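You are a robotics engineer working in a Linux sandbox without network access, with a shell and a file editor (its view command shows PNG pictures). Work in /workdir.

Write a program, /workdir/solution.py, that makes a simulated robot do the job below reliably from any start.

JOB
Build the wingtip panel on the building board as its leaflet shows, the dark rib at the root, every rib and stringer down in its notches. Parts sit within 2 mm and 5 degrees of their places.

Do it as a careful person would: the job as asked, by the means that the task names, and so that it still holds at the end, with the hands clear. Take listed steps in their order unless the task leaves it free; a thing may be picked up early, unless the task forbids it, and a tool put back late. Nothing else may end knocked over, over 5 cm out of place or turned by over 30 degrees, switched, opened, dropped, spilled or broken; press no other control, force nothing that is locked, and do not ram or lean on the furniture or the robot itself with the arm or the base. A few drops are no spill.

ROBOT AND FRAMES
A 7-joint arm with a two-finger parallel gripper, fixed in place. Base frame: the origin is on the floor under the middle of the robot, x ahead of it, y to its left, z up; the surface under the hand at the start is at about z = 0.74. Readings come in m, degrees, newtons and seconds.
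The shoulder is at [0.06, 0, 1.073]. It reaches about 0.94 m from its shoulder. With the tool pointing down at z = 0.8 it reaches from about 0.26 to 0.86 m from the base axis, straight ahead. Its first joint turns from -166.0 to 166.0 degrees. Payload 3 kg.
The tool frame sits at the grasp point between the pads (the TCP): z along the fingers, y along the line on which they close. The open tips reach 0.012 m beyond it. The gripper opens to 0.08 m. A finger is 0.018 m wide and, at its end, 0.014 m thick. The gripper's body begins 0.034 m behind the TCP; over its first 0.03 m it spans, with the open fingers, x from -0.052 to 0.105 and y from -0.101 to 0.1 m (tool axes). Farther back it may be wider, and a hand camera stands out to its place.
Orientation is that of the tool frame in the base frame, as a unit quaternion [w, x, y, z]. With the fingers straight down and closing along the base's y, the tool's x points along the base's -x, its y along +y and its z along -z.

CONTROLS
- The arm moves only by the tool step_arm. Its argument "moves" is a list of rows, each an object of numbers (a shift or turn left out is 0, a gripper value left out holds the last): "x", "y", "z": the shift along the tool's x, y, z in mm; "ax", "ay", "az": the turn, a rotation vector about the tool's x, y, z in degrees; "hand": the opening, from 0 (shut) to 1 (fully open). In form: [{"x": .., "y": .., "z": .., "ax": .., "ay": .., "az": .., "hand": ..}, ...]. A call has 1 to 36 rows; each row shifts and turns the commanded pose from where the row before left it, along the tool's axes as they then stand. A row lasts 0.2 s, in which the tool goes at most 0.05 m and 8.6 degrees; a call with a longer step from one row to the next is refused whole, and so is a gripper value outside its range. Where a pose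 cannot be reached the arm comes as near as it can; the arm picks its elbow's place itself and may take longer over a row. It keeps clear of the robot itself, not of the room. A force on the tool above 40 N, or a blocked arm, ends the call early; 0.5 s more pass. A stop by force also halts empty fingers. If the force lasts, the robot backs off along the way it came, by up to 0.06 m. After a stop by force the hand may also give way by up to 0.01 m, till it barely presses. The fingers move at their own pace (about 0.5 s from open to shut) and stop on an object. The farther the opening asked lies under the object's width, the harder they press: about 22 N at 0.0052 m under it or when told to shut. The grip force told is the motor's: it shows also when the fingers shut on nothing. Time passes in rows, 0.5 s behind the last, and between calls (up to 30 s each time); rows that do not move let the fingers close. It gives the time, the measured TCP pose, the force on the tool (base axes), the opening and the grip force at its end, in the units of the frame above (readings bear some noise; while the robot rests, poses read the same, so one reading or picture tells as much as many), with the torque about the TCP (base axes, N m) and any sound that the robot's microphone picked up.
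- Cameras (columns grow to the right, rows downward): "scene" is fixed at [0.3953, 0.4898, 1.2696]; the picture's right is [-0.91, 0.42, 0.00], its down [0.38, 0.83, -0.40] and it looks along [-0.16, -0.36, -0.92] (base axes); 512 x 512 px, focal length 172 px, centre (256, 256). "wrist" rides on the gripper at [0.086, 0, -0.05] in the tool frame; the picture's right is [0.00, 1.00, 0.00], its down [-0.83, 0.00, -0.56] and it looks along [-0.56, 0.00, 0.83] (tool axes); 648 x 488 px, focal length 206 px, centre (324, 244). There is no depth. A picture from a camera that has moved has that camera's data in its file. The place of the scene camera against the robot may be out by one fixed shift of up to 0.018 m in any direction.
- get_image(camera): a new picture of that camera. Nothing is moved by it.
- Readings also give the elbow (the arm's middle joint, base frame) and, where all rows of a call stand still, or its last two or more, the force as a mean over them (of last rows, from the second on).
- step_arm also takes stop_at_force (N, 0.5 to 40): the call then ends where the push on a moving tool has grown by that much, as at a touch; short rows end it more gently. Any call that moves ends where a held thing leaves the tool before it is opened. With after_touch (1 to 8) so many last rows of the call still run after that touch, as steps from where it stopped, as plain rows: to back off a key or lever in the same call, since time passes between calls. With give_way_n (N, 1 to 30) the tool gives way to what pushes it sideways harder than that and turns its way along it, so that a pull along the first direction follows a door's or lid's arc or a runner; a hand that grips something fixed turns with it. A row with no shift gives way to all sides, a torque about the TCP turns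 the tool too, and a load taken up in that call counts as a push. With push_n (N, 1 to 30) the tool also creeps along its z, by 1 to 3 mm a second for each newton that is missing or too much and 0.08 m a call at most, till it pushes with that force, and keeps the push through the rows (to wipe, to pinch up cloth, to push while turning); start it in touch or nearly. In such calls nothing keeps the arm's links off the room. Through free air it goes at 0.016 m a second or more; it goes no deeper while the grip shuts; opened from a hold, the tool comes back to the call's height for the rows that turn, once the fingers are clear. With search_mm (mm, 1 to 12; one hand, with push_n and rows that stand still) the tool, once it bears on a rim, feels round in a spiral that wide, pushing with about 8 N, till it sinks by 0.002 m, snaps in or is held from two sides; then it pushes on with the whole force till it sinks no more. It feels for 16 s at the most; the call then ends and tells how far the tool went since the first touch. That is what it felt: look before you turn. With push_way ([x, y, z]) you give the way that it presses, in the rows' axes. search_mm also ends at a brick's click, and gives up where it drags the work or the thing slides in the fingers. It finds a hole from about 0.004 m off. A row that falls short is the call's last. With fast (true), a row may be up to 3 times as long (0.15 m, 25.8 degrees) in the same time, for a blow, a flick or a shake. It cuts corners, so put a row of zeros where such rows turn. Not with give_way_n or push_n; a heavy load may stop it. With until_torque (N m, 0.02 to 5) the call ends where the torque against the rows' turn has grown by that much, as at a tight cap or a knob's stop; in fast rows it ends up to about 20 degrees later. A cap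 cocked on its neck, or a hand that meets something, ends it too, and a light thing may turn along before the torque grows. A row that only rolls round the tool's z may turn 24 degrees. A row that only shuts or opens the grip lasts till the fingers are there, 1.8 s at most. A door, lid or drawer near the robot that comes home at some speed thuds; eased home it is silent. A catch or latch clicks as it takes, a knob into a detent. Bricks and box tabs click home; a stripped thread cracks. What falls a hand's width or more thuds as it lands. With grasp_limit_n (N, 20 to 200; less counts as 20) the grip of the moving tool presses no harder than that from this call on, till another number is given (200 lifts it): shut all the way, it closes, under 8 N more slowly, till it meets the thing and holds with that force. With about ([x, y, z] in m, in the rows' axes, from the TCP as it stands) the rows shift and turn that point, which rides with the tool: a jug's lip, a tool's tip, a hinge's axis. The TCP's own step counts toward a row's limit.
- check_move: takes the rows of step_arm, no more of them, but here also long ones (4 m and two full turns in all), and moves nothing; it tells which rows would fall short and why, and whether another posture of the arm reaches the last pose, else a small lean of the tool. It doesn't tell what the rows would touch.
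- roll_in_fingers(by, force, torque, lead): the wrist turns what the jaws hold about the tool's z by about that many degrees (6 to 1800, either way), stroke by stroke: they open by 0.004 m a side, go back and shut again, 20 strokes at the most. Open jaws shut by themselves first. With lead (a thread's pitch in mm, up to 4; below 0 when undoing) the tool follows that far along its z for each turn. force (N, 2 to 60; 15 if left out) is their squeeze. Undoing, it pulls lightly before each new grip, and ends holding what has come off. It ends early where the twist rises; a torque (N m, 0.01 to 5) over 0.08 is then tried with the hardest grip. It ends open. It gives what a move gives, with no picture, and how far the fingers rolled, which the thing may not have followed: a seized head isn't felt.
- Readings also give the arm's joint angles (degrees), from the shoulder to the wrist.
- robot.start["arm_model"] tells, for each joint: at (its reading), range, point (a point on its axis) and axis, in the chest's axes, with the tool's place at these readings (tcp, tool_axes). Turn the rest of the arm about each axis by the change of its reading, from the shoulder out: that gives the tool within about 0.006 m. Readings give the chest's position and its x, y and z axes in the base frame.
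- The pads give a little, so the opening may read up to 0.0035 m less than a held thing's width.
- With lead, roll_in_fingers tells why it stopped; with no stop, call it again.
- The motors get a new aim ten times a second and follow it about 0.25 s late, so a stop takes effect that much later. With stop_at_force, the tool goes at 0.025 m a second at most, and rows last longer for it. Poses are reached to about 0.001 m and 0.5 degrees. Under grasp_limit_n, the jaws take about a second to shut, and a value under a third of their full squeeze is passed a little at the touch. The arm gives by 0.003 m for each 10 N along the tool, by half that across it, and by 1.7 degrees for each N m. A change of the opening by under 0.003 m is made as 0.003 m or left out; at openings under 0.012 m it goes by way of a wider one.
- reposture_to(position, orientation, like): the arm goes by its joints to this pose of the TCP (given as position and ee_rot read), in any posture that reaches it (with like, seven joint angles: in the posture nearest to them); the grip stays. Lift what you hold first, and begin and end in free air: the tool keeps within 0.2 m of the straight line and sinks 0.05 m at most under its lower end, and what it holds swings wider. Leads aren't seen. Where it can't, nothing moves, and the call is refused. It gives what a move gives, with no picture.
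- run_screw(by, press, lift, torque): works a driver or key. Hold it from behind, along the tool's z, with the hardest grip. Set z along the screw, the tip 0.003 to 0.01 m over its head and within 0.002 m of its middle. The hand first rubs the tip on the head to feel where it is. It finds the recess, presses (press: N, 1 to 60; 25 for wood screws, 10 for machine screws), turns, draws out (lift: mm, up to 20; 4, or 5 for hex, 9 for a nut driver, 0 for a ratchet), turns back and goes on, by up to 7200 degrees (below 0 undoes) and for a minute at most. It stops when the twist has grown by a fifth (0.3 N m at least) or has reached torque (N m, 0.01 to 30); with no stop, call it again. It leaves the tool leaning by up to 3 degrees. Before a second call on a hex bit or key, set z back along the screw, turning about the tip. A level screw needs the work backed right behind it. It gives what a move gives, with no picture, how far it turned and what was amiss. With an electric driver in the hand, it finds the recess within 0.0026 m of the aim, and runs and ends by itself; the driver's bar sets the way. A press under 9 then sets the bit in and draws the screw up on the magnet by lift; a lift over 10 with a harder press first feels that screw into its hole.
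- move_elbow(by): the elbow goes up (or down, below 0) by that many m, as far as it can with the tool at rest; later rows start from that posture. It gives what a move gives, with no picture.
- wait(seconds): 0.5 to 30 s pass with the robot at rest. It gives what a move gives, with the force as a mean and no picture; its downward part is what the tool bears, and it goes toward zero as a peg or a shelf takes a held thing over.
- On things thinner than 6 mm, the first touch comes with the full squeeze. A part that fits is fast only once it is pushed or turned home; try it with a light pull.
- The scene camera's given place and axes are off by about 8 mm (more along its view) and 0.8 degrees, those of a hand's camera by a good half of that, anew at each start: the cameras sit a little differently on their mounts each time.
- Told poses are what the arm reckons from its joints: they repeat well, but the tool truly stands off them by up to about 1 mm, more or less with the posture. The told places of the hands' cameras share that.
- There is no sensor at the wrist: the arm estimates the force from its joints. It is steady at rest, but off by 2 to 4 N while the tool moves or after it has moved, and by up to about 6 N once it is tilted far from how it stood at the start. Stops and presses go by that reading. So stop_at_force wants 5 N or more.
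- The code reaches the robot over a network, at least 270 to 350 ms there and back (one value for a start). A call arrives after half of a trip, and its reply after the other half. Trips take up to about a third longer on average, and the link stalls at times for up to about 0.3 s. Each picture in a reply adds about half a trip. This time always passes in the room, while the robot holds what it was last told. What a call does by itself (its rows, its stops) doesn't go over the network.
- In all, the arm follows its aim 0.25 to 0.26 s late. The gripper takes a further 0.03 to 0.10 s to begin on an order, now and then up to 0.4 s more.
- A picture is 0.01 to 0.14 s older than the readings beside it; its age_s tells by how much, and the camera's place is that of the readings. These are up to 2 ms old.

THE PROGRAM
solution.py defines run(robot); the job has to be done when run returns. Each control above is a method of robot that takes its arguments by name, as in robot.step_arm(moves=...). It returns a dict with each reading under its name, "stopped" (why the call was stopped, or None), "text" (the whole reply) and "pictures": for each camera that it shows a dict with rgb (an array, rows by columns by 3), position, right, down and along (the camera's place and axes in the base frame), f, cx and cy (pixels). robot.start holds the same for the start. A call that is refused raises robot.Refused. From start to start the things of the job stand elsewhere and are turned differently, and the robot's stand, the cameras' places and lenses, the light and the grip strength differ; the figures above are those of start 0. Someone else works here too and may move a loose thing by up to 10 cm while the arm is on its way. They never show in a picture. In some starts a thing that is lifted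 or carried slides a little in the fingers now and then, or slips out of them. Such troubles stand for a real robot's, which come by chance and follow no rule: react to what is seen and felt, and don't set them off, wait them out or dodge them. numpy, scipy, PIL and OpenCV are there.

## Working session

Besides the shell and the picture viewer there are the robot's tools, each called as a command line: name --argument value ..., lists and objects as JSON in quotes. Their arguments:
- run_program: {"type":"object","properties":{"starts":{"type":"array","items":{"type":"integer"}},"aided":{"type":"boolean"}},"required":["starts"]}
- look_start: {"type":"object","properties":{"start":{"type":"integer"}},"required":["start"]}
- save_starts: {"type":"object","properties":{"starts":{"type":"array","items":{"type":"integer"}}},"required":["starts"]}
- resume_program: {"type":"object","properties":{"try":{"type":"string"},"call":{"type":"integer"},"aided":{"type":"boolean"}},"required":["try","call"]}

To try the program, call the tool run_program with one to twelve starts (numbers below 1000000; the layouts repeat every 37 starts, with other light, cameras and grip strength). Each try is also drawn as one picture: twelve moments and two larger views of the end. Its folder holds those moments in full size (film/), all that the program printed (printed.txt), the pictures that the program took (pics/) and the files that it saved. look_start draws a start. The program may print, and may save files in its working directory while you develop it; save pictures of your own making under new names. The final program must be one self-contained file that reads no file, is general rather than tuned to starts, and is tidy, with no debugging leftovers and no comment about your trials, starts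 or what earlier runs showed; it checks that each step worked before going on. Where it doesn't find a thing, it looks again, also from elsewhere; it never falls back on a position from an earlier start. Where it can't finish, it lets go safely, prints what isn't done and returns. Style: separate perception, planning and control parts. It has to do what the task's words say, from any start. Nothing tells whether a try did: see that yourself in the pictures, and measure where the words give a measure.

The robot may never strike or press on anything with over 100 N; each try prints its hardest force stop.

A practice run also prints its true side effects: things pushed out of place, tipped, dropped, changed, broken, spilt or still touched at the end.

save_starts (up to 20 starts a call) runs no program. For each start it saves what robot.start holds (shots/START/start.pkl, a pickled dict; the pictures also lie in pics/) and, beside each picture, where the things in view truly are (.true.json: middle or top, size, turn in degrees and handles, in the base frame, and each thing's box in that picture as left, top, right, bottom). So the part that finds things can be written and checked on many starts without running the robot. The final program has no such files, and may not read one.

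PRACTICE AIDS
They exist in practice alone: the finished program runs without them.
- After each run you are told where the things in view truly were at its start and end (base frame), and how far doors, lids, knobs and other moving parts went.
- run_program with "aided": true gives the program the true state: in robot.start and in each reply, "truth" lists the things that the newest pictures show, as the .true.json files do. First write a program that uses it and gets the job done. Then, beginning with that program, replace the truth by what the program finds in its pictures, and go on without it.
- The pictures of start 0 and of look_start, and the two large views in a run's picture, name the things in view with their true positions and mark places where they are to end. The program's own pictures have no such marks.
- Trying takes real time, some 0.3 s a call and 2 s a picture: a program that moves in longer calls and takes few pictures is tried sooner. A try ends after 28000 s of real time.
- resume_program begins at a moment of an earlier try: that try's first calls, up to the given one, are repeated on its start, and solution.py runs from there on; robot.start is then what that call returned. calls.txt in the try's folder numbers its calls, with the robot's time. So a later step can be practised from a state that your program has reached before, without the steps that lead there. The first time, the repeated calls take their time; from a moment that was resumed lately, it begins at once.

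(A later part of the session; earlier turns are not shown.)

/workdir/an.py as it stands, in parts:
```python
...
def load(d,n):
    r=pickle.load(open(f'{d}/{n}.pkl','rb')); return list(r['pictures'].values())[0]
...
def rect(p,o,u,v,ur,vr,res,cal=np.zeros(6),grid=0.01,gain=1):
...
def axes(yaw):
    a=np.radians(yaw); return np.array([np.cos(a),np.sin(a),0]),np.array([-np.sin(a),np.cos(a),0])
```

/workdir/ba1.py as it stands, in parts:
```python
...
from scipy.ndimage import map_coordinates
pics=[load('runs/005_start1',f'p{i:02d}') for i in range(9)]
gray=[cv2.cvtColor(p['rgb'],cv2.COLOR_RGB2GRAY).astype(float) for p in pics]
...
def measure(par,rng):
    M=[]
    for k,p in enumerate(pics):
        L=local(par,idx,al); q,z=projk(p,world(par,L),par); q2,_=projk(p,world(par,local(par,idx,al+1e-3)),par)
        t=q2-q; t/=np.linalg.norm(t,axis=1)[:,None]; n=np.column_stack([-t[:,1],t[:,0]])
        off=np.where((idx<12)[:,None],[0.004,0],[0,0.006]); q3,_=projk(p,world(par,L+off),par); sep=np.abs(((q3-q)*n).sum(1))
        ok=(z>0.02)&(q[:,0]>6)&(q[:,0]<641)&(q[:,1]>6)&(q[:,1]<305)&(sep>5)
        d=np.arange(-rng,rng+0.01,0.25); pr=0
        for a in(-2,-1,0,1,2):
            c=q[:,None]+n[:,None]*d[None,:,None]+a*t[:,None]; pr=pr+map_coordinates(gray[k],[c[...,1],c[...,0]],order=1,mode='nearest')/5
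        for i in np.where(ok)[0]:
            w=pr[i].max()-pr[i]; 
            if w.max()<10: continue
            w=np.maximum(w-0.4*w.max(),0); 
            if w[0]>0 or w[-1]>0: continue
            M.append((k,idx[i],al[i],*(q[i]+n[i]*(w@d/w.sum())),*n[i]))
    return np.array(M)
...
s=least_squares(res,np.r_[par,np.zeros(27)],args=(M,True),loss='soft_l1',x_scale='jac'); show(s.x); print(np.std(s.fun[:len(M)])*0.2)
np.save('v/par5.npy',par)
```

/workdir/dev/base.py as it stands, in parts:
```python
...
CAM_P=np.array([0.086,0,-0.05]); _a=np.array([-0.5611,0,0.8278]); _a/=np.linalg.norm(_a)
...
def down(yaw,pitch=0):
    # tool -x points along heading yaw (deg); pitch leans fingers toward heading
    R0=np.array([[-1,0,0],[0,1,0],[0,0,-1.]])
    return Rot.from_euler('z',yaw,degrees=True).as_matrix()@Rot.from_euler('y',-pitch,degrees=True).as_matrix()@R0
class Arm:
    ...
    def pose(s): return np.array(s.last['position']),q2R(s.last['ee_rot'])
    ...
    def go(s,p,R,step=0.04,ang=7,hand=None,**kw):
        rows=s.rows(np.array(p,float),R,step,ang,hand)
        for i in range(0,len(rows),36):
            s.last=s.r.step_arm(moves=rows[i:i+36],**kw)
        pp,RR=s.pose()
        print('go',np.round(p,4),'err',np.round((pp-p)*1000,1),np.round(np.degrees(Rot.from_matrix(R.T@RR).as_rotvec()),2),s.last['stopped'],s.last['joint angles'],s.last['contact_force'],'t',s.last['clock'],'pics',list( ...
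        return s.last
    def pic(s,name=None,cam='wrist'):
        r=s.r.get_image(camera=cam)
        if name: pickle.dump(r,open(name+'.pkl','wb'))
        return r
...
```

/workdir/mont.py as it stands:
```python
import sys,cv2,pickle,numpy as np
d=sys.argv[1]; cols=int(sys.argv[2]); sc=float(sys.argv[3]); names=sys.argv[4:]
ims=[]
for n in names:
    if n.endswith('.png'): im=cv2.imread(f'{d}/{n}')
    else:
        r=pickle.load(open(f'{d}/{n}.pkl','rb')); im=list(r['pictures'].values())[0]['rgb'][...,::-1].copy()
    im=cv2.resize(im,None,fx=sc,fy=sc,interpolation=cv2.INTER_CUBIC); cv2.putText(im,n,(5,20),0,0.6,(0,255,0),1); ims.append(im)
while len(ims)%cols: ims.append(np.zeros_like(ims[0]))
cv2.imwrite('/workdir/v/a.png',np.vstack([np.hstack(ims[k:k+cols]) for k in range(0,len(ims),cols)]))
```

```bash
cd /workdir; cat > dev/e1.py <<'E'
def frame(c,yaw):
    R=Rot.from_euler('z',yaw,degrees=True).as_matrix()
    return lambda x,y,z: np.array([c[0],c[1],0])+R@[x,y,0]+[0,0,z]
def run(robot):
    A=Arm(robot)
    B=frame([0.361,0.3965],-39)
    k=[0]
    def shot(c,yaw,pitch=0,hand=None):
        R=down(yaw,pitch); p=c-R@CAM_P
        A.go(p,R,hand=hand); A.last=robot.wait(seconds=0.5); A.pic(f'p{k[0]:02d}'); k[0]+=1
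    shot(B(0,-0.05,0.90),51)
    shot(B(0,-0.10,0.86),51,20)
    shot(B(0,0.0,0.92),51,-20)
    shot(B(0.155,0.0215,0.825),-39,0)
    shot(B(0.155,0.075,0.825),-39,0)
    shot(B(0.155,-0.072,0.825),-39,0)
    shot(B(0.12,0.0215,0.80),-39,20)
    shot(B(0.12,-0.072,0.80),-39,20)
    shot(B(0.155,-0.02,0.815),51,10)
    H=frame([0.12,0.655],-76)
    A.go(B(-0.16,0,0.88),down(104))
    shot(H(0.085,0,0.85),104)
    shot(H(0.135,0,0.82),104,25)
    shot(H(0.125,0.035,0.82),104,25)
    shot(H(0.125,-0.035,0.82),104,25)
    shot(H(0.15,0,0.815),104,32)
    S=frame([0.598,0.14],56)
    A.go(B(0,0,0.9),down(30))
    shot(S(0.03,0.075,0.835),-34)
    shot(S(0.03,0.03,0.835),-34)
    shot(S(0.13,0.075,0.835),-34)
    shot(S(0.03,0.075,0.815),-34,20)
    A.go(S(0,0,0.87),down(56))
    shot(S(-0.195,0.055,0.81),56,25)
    shot(S(-0.13,0.055,0.835),56,0)
    P=frame([0.743,0.109],42)
    A.go(S(0,0,0.87),down(-48))
    shot(P(-0.03,0.0,0.83),-48)
    shot(P(-0.03,0.035,0.81),-48,15)
    shot(P(-0.12,0.035,0.81),-48,15)
    A.go(S(0,0,0.9),down(0))
E
cat dev/base.py dev/e1.py > solution.py
```

```text
(no output)
```

run_program --starts '[1]' --aided true

```text
start 1: the program ran to its end; ended at 101 s after 74 calls; force stops 0; side effects: none; picture: runs/006_start1/film.png
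truly, at the start (base frame, m): building board middle [0.363, 0.396, 0.752], turned -39.0 degrees; leading edge strip middle [0.536, 0.181, 0.763], turned 56.0 degrees; trailing edge strip middle [0.573, 0.156, 0.759], turned 56.0 degrees; slotted spar middle [0.743, 0.109, 0.751], turned -138.0 degrees; dark root rib middle [0.124, 0.639, 0.763], turned -76.0 degrees; wing rib middle [0.108, 0.705, 0.763], turned -76.0 degrees; wing rib middle [0.1, 0.738, 0.763], turned -76.0 degrees; wing rib middle [0.116, 0.672, 0.763], turned -76.0 degrees; wing rib middle [0.132, 0.606, 0.763], turned -76.0 degrees; wing rib middle [0.14, 0.573, 0.763], turned -76.0 degrees; square stringer middle [0.607, 0.134, 0.757], turned 56.0 degrees; square stringer middle [0.634, 0.116, 0.757], turned 56.0 degrees; leaflet middle [0.553, 0.594, 0.873], turned -45.0 degrees; rib holder middle [0.12, 0.655, 0.747], turned -76.0 degrees
truly, at the end (base frame, m): building board middle [0.363, 0.396, 0.752], turned -39.0 degrees; leading edge strip middle [0.535, 0.183, 0.763], turned 55.0 degrees; trailing edge strip middle [0.573, 0.156, 0.759], turned 56.0 degrees; slotted spar middle [0.743, 0.109, 0.751], turned -138.0 degrees; dark root rib middle [0.124, 0.639, 0.763], turned -76.0 degrees; wing rib middle [0.108, 0.705, 0.763], turned -76.0 degrees; wing rib middle [0.1, 0.738, 0.763], turned -76.0 degrees; wing rib middle [0.116, 0.672, 0.763], turned -76.0 degrees; wing rib middle [0.132, 0.606, 0.763], turned -76.0 degrees; wing rib middle [0.14, 0.573, 0.763], turned -76.0 degrees; square stringer middle [0.607, 0.134, 0.757], turned 56.0 degrees; square stringer middle [0.634, 0.116, 0.757], turned 56.0 degrees; strip rest middle [0.598, 0.14, 0.751], turned 56.0 degrees

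go [0.1287 0.6201 0.811 ] err [0.7 0.5 0.5] [0.28 0.02 0.05] None [53.8, 37.8, 23.5, 122.3, -37.2, 1.3, 3.2] [2.2, -1.4, -0.8] t 43.5 pics []
go [0.1602 0.6383 0.811 ] err [-1.1  0.2  0.1] [-0.28 -0.14  0.08] None [47.9, 41.6, 28.1, 117.5, -36.3, 5.0, -2.0] [0.0, -1.2, -1.7] t 46.3 pics []
go [0.0923 0.6214 0.811 ] err [0.6 0.  1. ] [ 0.04 -0.   -0.32] None [60.1, 36.7, 20.5, 123.0, -37.0, 0.0, 7.1] [1.3, -1.8, -0.4] t 49.5 pics []
go [0.1322 0.6059 0.8182] err [-0.5 -0.3 -0.9] [ 0.03  0.01 -0.03] None [55.5, 36.6, 18.7, 127.0, -39.8, -11.1, 5.0] [1.7, -1.0, -1.6] t 52.7 pics []
go [0.361  0.3965 0.9   ] err [-0.3 -0.9 -0.1] [-0.03  0.11  0.34] None [23.3, 8.6, 29.0, 137.7, -7.2, 35.1, 28.2] [1.6, -0.9, 1.4] t 57.6 pics []
go [0.6239 0.1587 0.785 ] err [ 1.7  2.1 -1.2] [ 0.1   0.33 -0.06] None [11.2, 34.1, 4.4, 117.4, -4.8, 28.9, 52.9] [0.4, -0.5, 0.6] t 60.5 pics []
go [0.6612 0.1336 0.785 ] err [ 0.2 -0.5  0.3] [ 0.07  0.22 -0.17] None [8.4, 37.2, 4.1, 111.1, -4.4, 32.1, 49.1] [0.8, -1.3, 1.1] t 63.4 pics []
go [0.6798 0.2416 0.785 ] err [ 0.3 -0.2 -0.6] [ 0.08 -0.14  0.19] None [17.6, 43.7, 4.0, 98.7, -4.7, 37.8, 58.4] [1.8, -2.3, 0.3] t 66.7 pics []
go [0.6338 0.1521 0.7974] err [ 0.1  0.2 -0.3] [-0.43 -0.09  0.33] None [33.2, 32.9, -18.2, 123.9, -26.8, 13.2, 78.6] [0.6, -0.7, 1.0] t 70.1 pics []
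go [0.598 0.14  0.87 ] err [-0.3  0.5  0.5] [-0.06  0.36 -0.1 ] None [-11.0, 21.2, 25.3, 125.5, -15.3, 36.7, -30.8] [1.5, 0.8, 0.9] t 75.7 pics []
go [0.4988 0.0912 0.801 ] err [ 0.6 -0.2 -0.3] [ 0.16 -0.26 -0.26] None [-46.1, 30.0, 47.3, 154.4, -2.6, -8.7, -58.9] [0.0, -1.5, 0.0] t 77.3 pics []
go [0.5278 0.1343 0.785 ] err [0.6 0.1 0. ] [-0.05  0.1   0.46] None [9.6, 23.4, 5.3, 138.3, -6.6, 18.7, -34.9] [2.1, -1.1, 1.1] t 80.7 pics []
go [0.598 0.14  0.87 ] err [-0.4 -0.4  1.2] [-0.26 -0.01  0.05] None [28.0, 19.2, -13.2, 126.3, 7.7, 35.0, 57.2] [0.6, -0.3, 0.4] t 86.3 pics []
go [0.7783 0.025  0.78  ] err [-0.6  1.2 -0.7] [ 0.2   0.16 -0.35] None [10.8, 53.3, -11.0, 82.1, 12.3, 46.1, 43.3] [2.0, -0.7, 0.9] t 88.3 pics []
go [0.7615 0.0436 0.784 ] err [ 0.6 -0.4 -0.2] [ 0.03  0.39 -0.04] None [23.2, 49.3, -20.1, 95.7, 5.3, 29.2, 54.2] [2.1, -1.4, 1.4] t 92.3 pics []
go [ 0.6946 -0.0166  0.784 ] err [ 0.3 -0.4  0.5] [ 0.32 -0.36 -0.08] None [21.9, 40.6, -21.7, 113.9, 4.4, 18.6, 50.0] [1.7, -1.4, 1.0] t 96.3 pics []
go [0.598 0.14  0.9  ] err [-0.9 -0.1 -0.4] [ 0.23  0.   -0.23] None [19.4, 15.5, -4.7, 126.0, 1.7, 38.6, 13.3] [1.5, -0.9, 0.0] t 100.6 pics []
```

```bash
cd /workdir; python3 mont.py runs/006_start1 3 1 p03 p06 p07 p10 p11 p12 p14 p18 p21
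```

```text
(no output)
```

View /workdir/v/a.png

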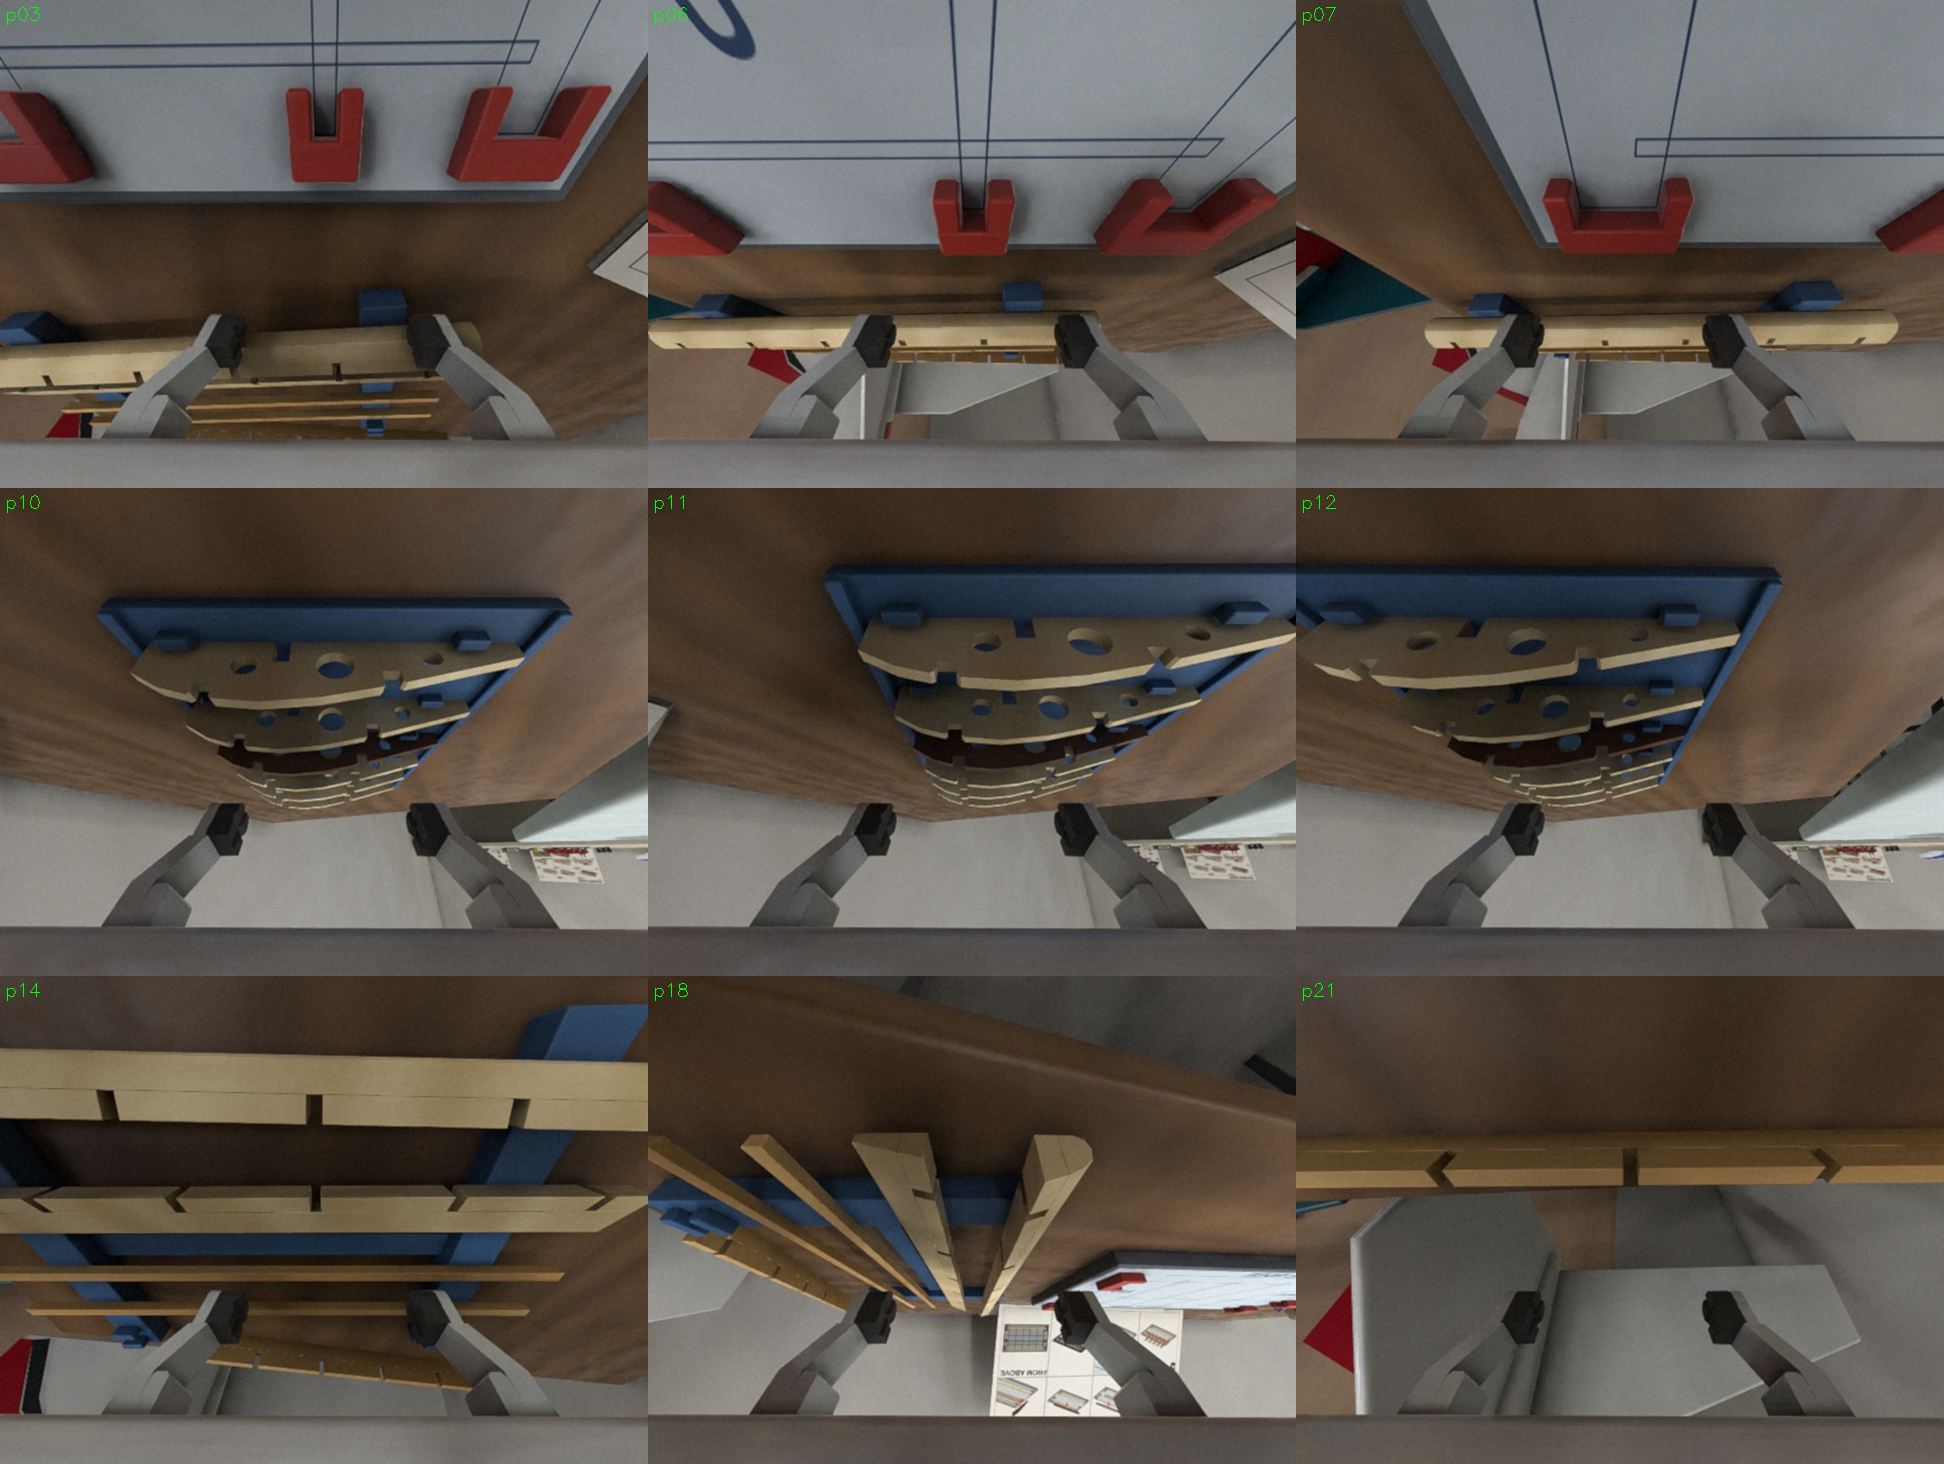

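```bash
cd /workdir; sed -e "s#runs/005_start1#runs/006_start1#" -e "s#^def r0.*#par=np.load('v/par5.npy')\ndef r0(q):#" -e "/^s=least_squares(r0/d" -e "s#np.save('v/par5.npy',par)#np.save('v/par6.npy',s.x)#" -e "s/q\[:,1\]<305/q[:,1]<300/" ba1.py > ba2.py; python3 ba2.py | cut -c1-220 | tail -14
```

```text
1540 0.24877178455771876 [np.float64(0.24), np.float64(0.32), np.float64(0.17), np.float64(0.0), np.float64(0.18), np.float64(0.08), np.float64(0.28), np.float64(0.04), np.float64(0.15)]
1543 0.24900212112352882 [np.float64(0.24), np.float64(0.32), np.float64(0.18), np.float64(nan), np.float64(0.16), np.float64(0.08), np.float64(0.26), np.float64(0.04), np.float64(0.15)]
cal [-0.41 -2.06 -2.  ] [ 0.297 -0.408  0.153] [-0. -0.] board [0.3608 0.3966] -38.99 0.7566 
 [-141.88 -137.98  -86.03  -81.93  -30.    -26.1    26.05   29.97   81.97   86.08  137.98  141.88  -83.48  -61.36   18.76   24.78   67.72   83.48] 
 []
cal [-0.5  -1.91 -1.73] [ 0.327 -0.392  0.163] [-0.0042  -0.00025] board [0.3609 0.3966] -38.99 0.7567 
 [-142.08 -138.17  -86.11  -82.01  -30.01  -26.1    26.11   30.03   82.08   86.19  138.09  141.98  -83.58  -61.47   18.71   24.75   67.66   83.58] 
 []
0.2322534597289598
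cal [-0.49 -1.65 -1.75] [ 0.373 -0.481  0.192] [-0.00317  0.00002] board [0.3612 0.3966] -39.06 0.7569 
 [-141.89 -138.    -86.07  -81.97  -30.04  -26.12   26.04   29.97   81.95   86.06  138.1   141.98  -83.52  -61.44   18.58   24.58   67.53   83.52] 
 [ 0.17 -0.03 -0.02 -0.05  0.22  0.16  0.07  0.19 -0.08 -0.   -0.    0.   -0.21 -0.06  0.22 -0.   -0.22  0.09  0.05  0.01  0.02  0.15  0.05 -0.02
 -0.21 -0.16 -0.61]
0.10934697574763137
numpy/_core/_methods.py:222: RuntimeWarning: Degrees of freedom <= 0 for slice
  ret = _var(a, axis=axis, dtype=dtype, out=out, ddof=ddof,
numpy/_core/_methods.py:180: RuntimeWarning: invalid value encountered in divide
  arrmean = um.true_divide(arrmean, div, out=arrmean,
numpy/_core/_methods.py:214: RuntimeWarning: invalid value encountered in scalar divide
  ret = ret.dtype.type(ret / rcount)
```

```bash
cd /workdir; python3 - <<'E'
from an import *
cal=np.r_[np.array([-0.5,-2.3,-1.6])/1000,np.radians([0.29,-0.41,0.14])]
D='runs/006_start1'
u,v=axes(-76); z=np.array([0,0,1.])
o=np.array([0.1195,0.656,0])
a=rect(load(D,'p09'),o+z*0.775,v,-u,(-0.09,0.09),(-0.105,-0.04),0.0001,cal,gain=1.3)
ims=[a]
for n in ('p10','p11','p13'):
    ims.append(rect(load(D,n),o+u*0.087+z*0.748,v,z,(-0.09,0.09),(-0.004,0.036),0.0001,cal,gain=2))
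cv2.imwrite('v/a.png',np.vstack([i[:,:1800] for i in ims]))
E
```

```text
(no output)
```

View /workdir/v/a.png

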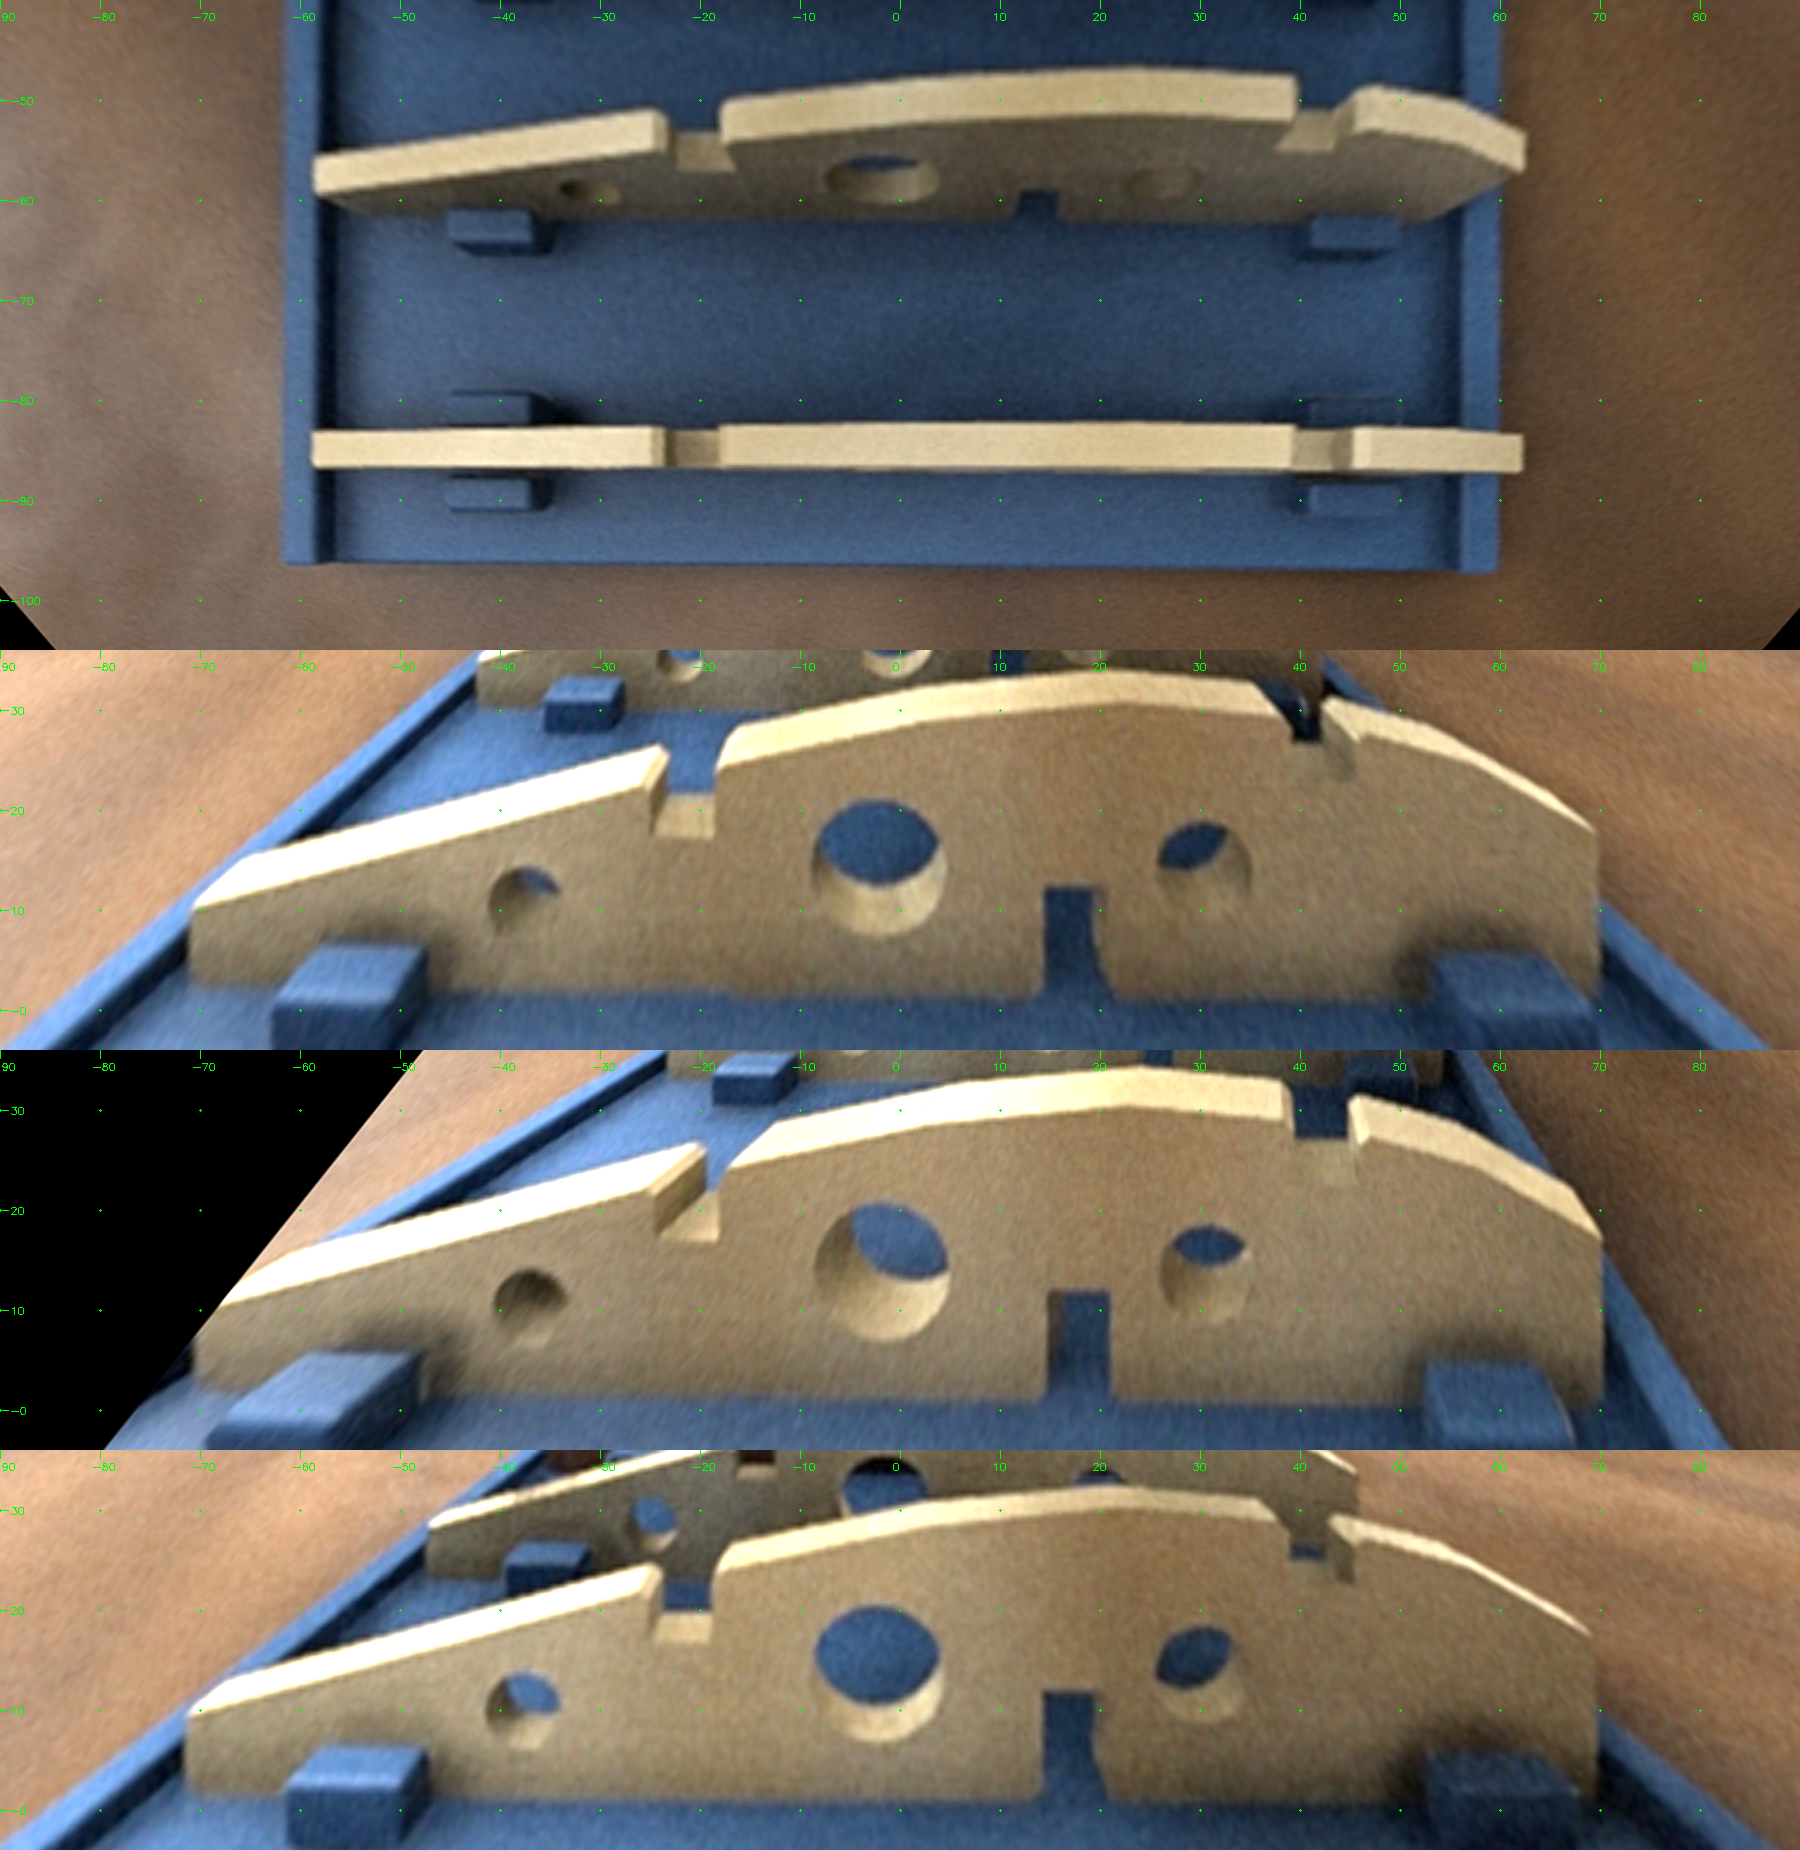

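```bash
cd /workdir; cat > dev/e1.py <<'E'
def campose(robot):
    p=robot.get_image(camera='wrist')['pictures']['wrist']
    R=np.column_stack([p['right'],p['down'],p['along']]); u,s,vt=np.linalg.svd(R); return u@vt
def run(robot):
    A=Arm(robot)
    A.go(np.array([0.38,0.40,0.82]),down(51))
    A.last=robot.wait(seconds=1)
    p0,R0=A.pose(); C0=campose(robot)
    def rep(tag,r):
        p=np.array(r['position']); C=campose(robot)
        rv=R0.T@Rot.from_matrix(C@C0.T).as_rotvec()
        print(tag,(R0.T@(p-p0)*1000).round(1),np.degrees(rv).round(2),r['contact_force'],r['clock'])
    rep('wait',robot.wait(seconds=1))
    rep('zero',robot.step_arm(moves=[{}]))
    rep('zero',robot.step_arm(moves=[{}]))
    for k,s in (('az',0.1),('x',0.2),('y',0.2),('z',0.2),('ax',0.1)):
        for sg in (1,)*6+(-1,)*6:
            rep(f'{k}{sg*s:+}',robot.step_arm(moves=[{k:sg*s}]))
    for i in range(5):
        rep('z+5',robot.step_arm(moves=[{'z':5}]))
    for i in range(5):
        rep('z-5',robot.step_arm(moves=[{'z':-5}]))
E
cat dev/base.py dev/e1.py > solution.py
```

```text
(no output)
```

run_program --starts '[1]'

```text
start 1: the program ran to its end; ended at 116 s after 149 calls; force stops 0; side effects: none; picture: runs/007_start1/film.png
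truly, at the start (base frame, m): building board middle [0.363, 0.396, 0.752], turned -39.0 degrees; leading edge strip middle [0.536, 0.181, 0.763], turned 56.0 degrees; trailing edge strip middle [0.573, 0.156, 0.759], turned 56.0 degrees; slotted spar middle [0.743, 0.109, 0.751], turned -138.0 degrees; dark root rib middle [0.124, 0.639, 0.763], turned -76.0 degrees; wing rib middle [0.108, 0.705, 0.763], turned -76.0 degrees; wing rib middle [0.1, 0.738, 0.763], turned -76.0 degrees; wing rib middle [0.116, 0.672, 0.763], turned -76.0 degrees; wing rib middle [0.132, 0.606, 0.763], turned -76.0 degrees; wing rib middle [0.14, 0.573, 0.763], turned -76.0 degrees; square stringer middle [0.607, 0.134, 0.757], turned 56.0 degrees; square stringer middle [0.634, 0.116, 0.757], turned 56.0 degrees; leaflet middle [0.553, 0.594, 0.873], turned -45.0 degrees; rib holder middle [0.12, 0.655, 0.747], turned -76.0 degrees
truly, at the end (base frame, m): building board middle [0.363, 0.396, 0.752], turned -39.0 degrees; leading edge strip middle [0.536, 0.181, 0.763], turned 56.0 degrees; trailing edge strip middle [0.573, 0.156, 0.759], turned 56.0 degrees; slotted spar middle [0.743, 0.109, 0.751], turned -138.0 degrees; dark root rib middle [0.124, 0.639, 0.763], turned -76.0 degrees; wing rib middle [0.108, 0.705, 0.763], turned -76.0 degrees; wing rib middle [0.1, 0.738, 0.763], turned -76.0 degrees; wing rib middle [0.116, 0.672, 0.763], turned -76.0 degrees; wing rib middle [0.132, 0.606, 0.763], turned -76.0 degrees; wing rib middle [0.14, 0.573, 0.763], turned -76.0 degrees; leaflet middle [0.553, 0.594, 0.873], turned -45.0 degrees; strip rest middle [0.598, 0.14, 0.751], turned 56.0 degrees; rib holder middle [0.12, 0.655, 0.747], turned -76.0 degrees
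0.2, -1.1, 1.1] 56.5
y-0.2 [-0.   0.8  0.2] [ 0.   -0.02 -0.02] [0.4, -1.0, 1.1] 57.9
y-0.2 [-0.   0.8  0.2] [ 0.   -0.02 -0.02] [0.5, -0.9, 1.2] 59.4
y-0.2 [-0.5 -0.3  0.3] [-0.01 -0.03 -0.02] [1.0, -1.1, 0.1] 60.9
y-0.2 [-0.5 -0.3  0.3] [-0.01 -0.03 -0.02] [1.0, -1.1, -0.1] 62.4
y-0.2 [-0.5 -0.3  0.3] [-0.01 -0.03 -0.02] [1.1, -0.8, 0.2] 63.9
z+0.2 [-0.5 -0.3  0.3] [-0.   -0.03 -0.02] [1.0, -0.8, 0.2] 65.4
z+0.2 [-0.5 -0.3  0.3] [-0.   -0.03 -0.02] [1.1, -1.0, 0.1] 67.0
z+0.2 [-0.6 -0.1  1.2] [-0.02 -0.01 -0.01] [1.7, -1.4, 0.9] 68.5
z+0.2 [-0.6 -0.1  1.2] [-0.03 -0.01 -0.01] [2.0, -1.3, 1.0] 70.0
z+0.2 [-0.6 -0.1  1.2] [-0.02 -0.01 -0.01] [1.8, -1.5, 1.0] 71.6
z+0.2 [-0.6 -0.1  1.2] [-0.02 -0.01 -0.01] [1.9, -1.4, 0.8] 73.0
z-0.2 [-0.6 -0.1  1.2] [-0.02 -0.01 -0.01] [1.8, -1.3, 0.9] 74.5
z-0.2 [-0.6 -0.1  1.2] [-0.02 -0.01 -0.01] [1.6, -1.4, 0.6] 76.0
z-0.2 [-0.6 -0.1  1.2] [-0.02 -0.01 -0.01] [2.0, -1.2, 0.8] 77.5
z-0.2 [-0.6 -0.1  1.2] [-0.02 -0.01 -0.01] [1.8, -1.5, 0.8] 79.0
z-0.2 [-0.4 -0.   0.1] [-0.01 -0.   -0.01] [1.7, -0.4, 0.4] 80.6
z-0.2 [-0.3 -0.1  0.2] [-0.01  0.   -0.01] [1.6, -0.4, 0.6] 82.1
ax+0.1 [-0.3 -0.   0.2] [-0.01  0.   -0.01] [1.5, -0.4, 0.8] 83.5
ax+0.1 [-0.3 -0.   0.2] [-0.01  0.   -0.01] [1.6, -0.4, 0.7] 85.1
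ax+0.1 [-0.3 -0.   0.2] [-0.01 -0.   -0.01] [1.7, -0.6, 0.7] 86.6
ax+0.1 [-0.2 -0.5  0.2] [0.47 0.16 0.04] [1.5, -0.1, 0.6] 88.1
ax+0.1 [-0.3 -0.4  0.1] [0.47 0.16 0.04] [1.7, 0.1, 0.6] 89.7
ax+0.1 [-0.3 -0.4  0.1] [0.47 0.16 0.04] [1.6, -0.1, 0.7] 91.2
ax-0.1 [-0.3 -0.4  0.1] [0.47 0.16 0.04] [1.7, 0.3, 0.5] 92.8
ax-0.1 [-0.3 -0.4  0.1] [0.47 0.16 0.04] [1.9, 0.1, 0.5] 94.3
ax-0.1 [-0.3 -0.4  0.1] [0.47 0.16 0.03] [1.6, 0.0, 0.7] 95.8
ax-0.1 [-0.3 -0.4  0.1] [0.47 0.16 0.04] [1.8, 0.1, 0.7] 97.2
ax-0.1 [-0.3 -0.4  0.1] [0.47 0.16 0.04] [1.7, 0.2, 0.7] 98.8
ax-0.1 [-0.3 -0.4  0.1] [0.47 0.16 0.04] [1.7, -0.1, 0.6] 100.3
z+5 [-0.3 -0.4  5.5] [0.46 0.16 0.03] [1.5, -0.7, 1.2] 101.8
z+5 [-0.5 -0.5 10.3] [0.46 0.16 0.04] [1.7, -1.1, 1.4] 103.4
z+5 [-0.6 -0.6 14.5] [0.46 0.17 0.03] [0.6, -1.3, 0.8] 104.9
z+5 [ 0.1 -0.1 20.6] [0.45 0.17 0.03] [0.9, -1.0, 0.4] 106.4
z+5 [-0.2 -0.5 24.7] [0.45 0.14 0.03] [0.4, -2.3, 0.3] 107.9
z-5 [ 0.  -0.3 20.4] [0.47 0.16 0.04] [0.7, -1.5, 0.5] 109.4
z-5 [-0.3 -0.6 14.9] [0.   0.28 0.04] [1.5, -1.4, 0.7] 111.0
z-5 [ 0.1 -0.4 10.4] [-0.01  0.29  0.03] [1.3, -0.8, 0.4] 112.5
z-5 [ 0.  -0.4  5.5] [0.   0.29 0.03] [1.5, -0.4, 0.4] 114.1
z-5 [-0.2 -0.5  0.6] [0.   0.28 0.03] [1.5, -1.3, 1.3] 115.6
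```

```bash
cd /workdir; head -34 runs/007_start1/printed.txt | cut -c1-150; head -8 runs/007_start1/calls.txt
```

```text
go [0.38 0.4  0.82] err [-0.5  0.6  0.3] [-0.21 -0.1  -0.18] None [49.3, 20.4, 1.9, 134.7, -1.2, 24.9, 1.0] [1.7, -1.1, 1.3] t 2.3 pics []
wait [0. 0. 0.] [-0.  0. -0.] [2.4, -1.1, 0.8] 6.5
zero [-0.1  0.1  0. ] [0. 0. 0.] [2.3, -1.2, 0.8] 8.1
zero [-0.1  0.1  0. ] [0. 0. 0.] [2.2, -1.4, 0.7] 9.6
az+0.1 [0. 0. 0.] [ 0. -0.  0.] [2.4, -1.3, 0.9] 11.1
az+0.1 [0. 0. 0.] [ 0. -0.  0.] [2.4, -1.2, 0.7] 12.6
az+0.1 [-0.1  0.1  0. ] [0. 0. 0.] [2.6, -1.2, 0.6] 14.1
az+0.1 [-0.5 -0.8 -0. ] [-0.   -0.02  0.49] [2.7, -1.4, 0.9] 15.5
az+0.1 [-0.5 -0.8 -0. ] [-0.   -0.02  0.49] [2.9, -1.5, 0.9] 17.0
az+0.1 [-0.5 -0.8 -0. ] [-0.   -0.02  0.49] [2.8, -1.3, 1.2] 18.6
az-0.1 [-0.5 -0.8 -0. ] [-0.   -0.02  0.49] [3.0, -1.4, 1.0] 20.1
az-0.1 [-0.5 -0.8 -0. ] [-0.   -0.02  0.49] [2.7, -1.4, 1.1] 21.6
az-0.1 [-0.5 -0.8 -0. ] [-0.   -0.02  0.49] [2.7, -1.5, 1.1] 23.2
az-0.1 [-0.5 -0.8 -0. ] [ 0.01 -0.02 -0.01] [2.8, -1.7, 1.2] 24.7
az-0.1 [-0.5 -0.8 -0. ] [ 0.01 -0.02 -0.01] [2.7, -1.8, 1.0] 26.2
az-0.1 [-0.5 -0.8 -0. ] [ 0.01 -0.02 -0.01] [2.5, -1.8, 1.2] 27.7
x+0.2 [-0.5 -0.8 -0. ] [ 0.01 -0.02 -0.01] [2.8, -1.6, 1.1] 29.2
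x+0.2 [-0.5 -0.8 -0. ] [ 0.   -0.02 -0.01] [2.7, -1.6, 1.0] 30.7
x+0.2 [ 0.4 -0.7  0.1] [ 0.   -0.01 -0.02] [1.7, -1.1, 0.8] 32.2
x+0.2 [ 0.4 -0.7  0.2] [ 0.01 -0.01 -0.03] [1.6, -1.2, 0.7] 33.7
x+0.2 [ 0.4 -0.7  0.2] [ 0.01 -0.01 -0.03] [1.5, -1.2, 0.8] 35.2
x+0.2 [ 0.4 -0.7  0.2] [ 0.01 -0.01 -0.03] [1.4, -1.3, 0.8] 36.7
x-0.2 [ 0.4 -0.7  0.2] [ 0.01 -0.01 -0.03] [1.7, -1.1, 0.8] 38.2
x-0.2 [ 0.4 -0.7  0.2] [ 0.01 -0.01 -0.02] [1.5, -1.3, 0.9] 39.7
x-0.2 [ 0.4 -0.7  0.2] [ 0.01 -0.01 -0.03] [1.5, -1.4, 1.0] 41.2
x-0.2 [ 0.4 -0.7  0.2] [ 0.01 -0.01 -0.03] [1.4, -1.4, 0.8] 42.7
x-0.2 [ 0.4 -0.7  0.2] [ 0.01 -0.01 -0.03] [1.5, -1.4, 0.8] 44.2
x-0.2 [ 0.4 -0.7  0.2] [ 0.01 -0.01 -0.03] [1.4, -1.3, 0.8] 45.8
y+0.2 [-0.4 -0.   0.1] [ 0.02 -0.02 -0.01] [0.9, -1.8, 0.7] 47.2
y+0.2 [-0.5 -0.1  0.1] [ 0.02 -0.02 -0.01] [0.6, -1.8, 0.6] 48.8
y+0.2 [-0.5 -0.1  0.1] [ 0.02 -0.02 -0.01] [0.8, -2.0, 0.5] 50.3
y+0.2 [-0.1  0.8  0.2] [ 0.01 -0.03 -0.02] [0.4, -0.8, 1.2] 52.0
y+0.2 [-0.   0.8  0.2] [ 0.   -0.02 -0.02] [0.4, -1.0, 1.0] 53.4
y+0.2 [-0.1  0.8  0.2] [ 0.01 -0.02 -0.02] [0.2, -1.0, 1.1] 55.0
1 2.3 s step_arm
2 4.1 s wait
3 4.5 s get_image
4 6.5 s wait
5 6.9 s get_image
6 8.1 s step_arm
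7 8.4 s get_image
8 9.6 s step_arm
```

```bash
cd /workdir; cat > dev/e1.py <<'E'
def campose(robot):
    p=robot.get_image(camera='wrist')['pictures']['wrist']
    R=np.column_stack([p['right'],p['down'],p['along']]); u,s,vt=np.linalg.svd(R); return u@vt,np.array(p['position'])
def run(robot):
    A=Arm(robot)
    A.go(np.array([0.38,0.40,0.86]),down(51))
    A.last=robot.wait(seconds=1)
    log=[]
    def rep(rows,pic=True):
        r=robot.step_arm(moves=rows) if rows else robot.wait(seconds=0.5)
        log.append((rows,np.array(r['position']),campose(robot) if pic else None,r['clock']))
    rep([])
    rng=np.random.default_rng(0)
    for i in range(20):
        a=float(rng.uniform(0.5,3)*(-1)**i); rep([{'az':a}])
    for i in range(30):
        a=float(rng.uniform(1,6)*(-1)**i); rep([{'xyz'[i//10]:a}],i%5==0)
    for i in range(30):
        d=rng.normal(size=3)*3; rep([dict(zip('xyz',map(float,d)))],False)
    for i in range(20):
        d=rng.normal(size=3)*1; rep([dict(zip(('ax','ay','az'),map(float,d)))])
    pickle.dump(log,open('log.pkl','wb'))
E
cat dev/base.py dev/e1.py > solution.py
```

```text
(no output)
```

run_program --starts '[1]' --aided true

```text
start 1: the program ran to its end; ended at 131 s after 150 calls; force stops 0; side effects: none; picture: runs/008_start1/film.png
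truly, at the start (base frame, m): building board middle [0.363, 0.396, 0.752], turned -39.0 degrees; leading edge strip middle [0.536, 0.181, 0.763], turned 56.0 degrees; trailing edge strip middle [0.573, 0.156, 0.759], turned 56.0 degrees; slotted spar middle [0.743, 0.109, 0.751], turned -138.0 degrees; dark root rib middle [0.124, 0.639, 0.763], turned -76.0 degrees; wing rib middle [0.108, 0.705, 0.763], turned -76.0 degrees; wing rib middle [0.1, 0.738, 0.763], turned -76.0 degrees; wing rib middle [0.116, 0.672, 0.763], turned -76.0 degrees; wing rib middle [0.132, 0.606, 0.763], turned -76.0 degrees; wing rib middle [0.14, 0.573, 0.763], turned -76.0 degrees; square stringer middle [0.607, 0.134, 0.757], turned 56.0 degrees; square stringer middle [0.634, 0.116, 0.757], turned 56.0 degrees; leaflet middle [0.553, 0.594, 0.873], turned -45.0 degrees; rib holder middle [0.12, 0.655, 0.747], turned -76.0 degrees
truly, at the end (base frame, m): building board middle [0.363, 0.396, 0.752], turned -39.0 degrees; leading edge strip middle [0.536, 0.181, 0.763], turned 56.0 degrees; trailing edge strip middle [0.573, 0.156, 0.759], turned 56.0 degrees; slotted spar middle [0.743, 0.109, 0.751], turned -138.0 degrees; dark root rib middle [0.124, 0.639, 0.763], turned -76.0 degrees; wing rib middle [0.108, 0.705, 0.763], turned -76.0 degrees; wing rib middle [0.1, 0.738, 0.763], turned -76.0 degrees; wing rib middle [0.116, 0.672, 0.763], turned -76.0 degrees; wing rib middle [0.132, 0.606, 0.763], turned -76.0 degrees; wing rib middle [0.14, 0.573, 0.763], turned -76.0 degrees; square stringer middle [0.607, 0.134, 0.757], turned 56.0 degrees; square stringer middle [0.634, 0.116, 0.757], turned 56.0 degrees; leaflet middle [0.553, 0.594, 0.873], turned -45.0 degrees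; strip rest middle [0.598, 0.14, 0.751], turned 56.0 degrees; rib holder middle [0.12, 0.655, 0.747], turned -76.0 degrees
go [0.38 0.4  0.86] err [0.  0.1 0. ] [-0.05  0.1  -0.44] None [50.8, 14.7, 0.5, 135.1, -0.2, 30.2, 0.1] [2.3, -1.1, 0.8] t 2.3 pics []
```

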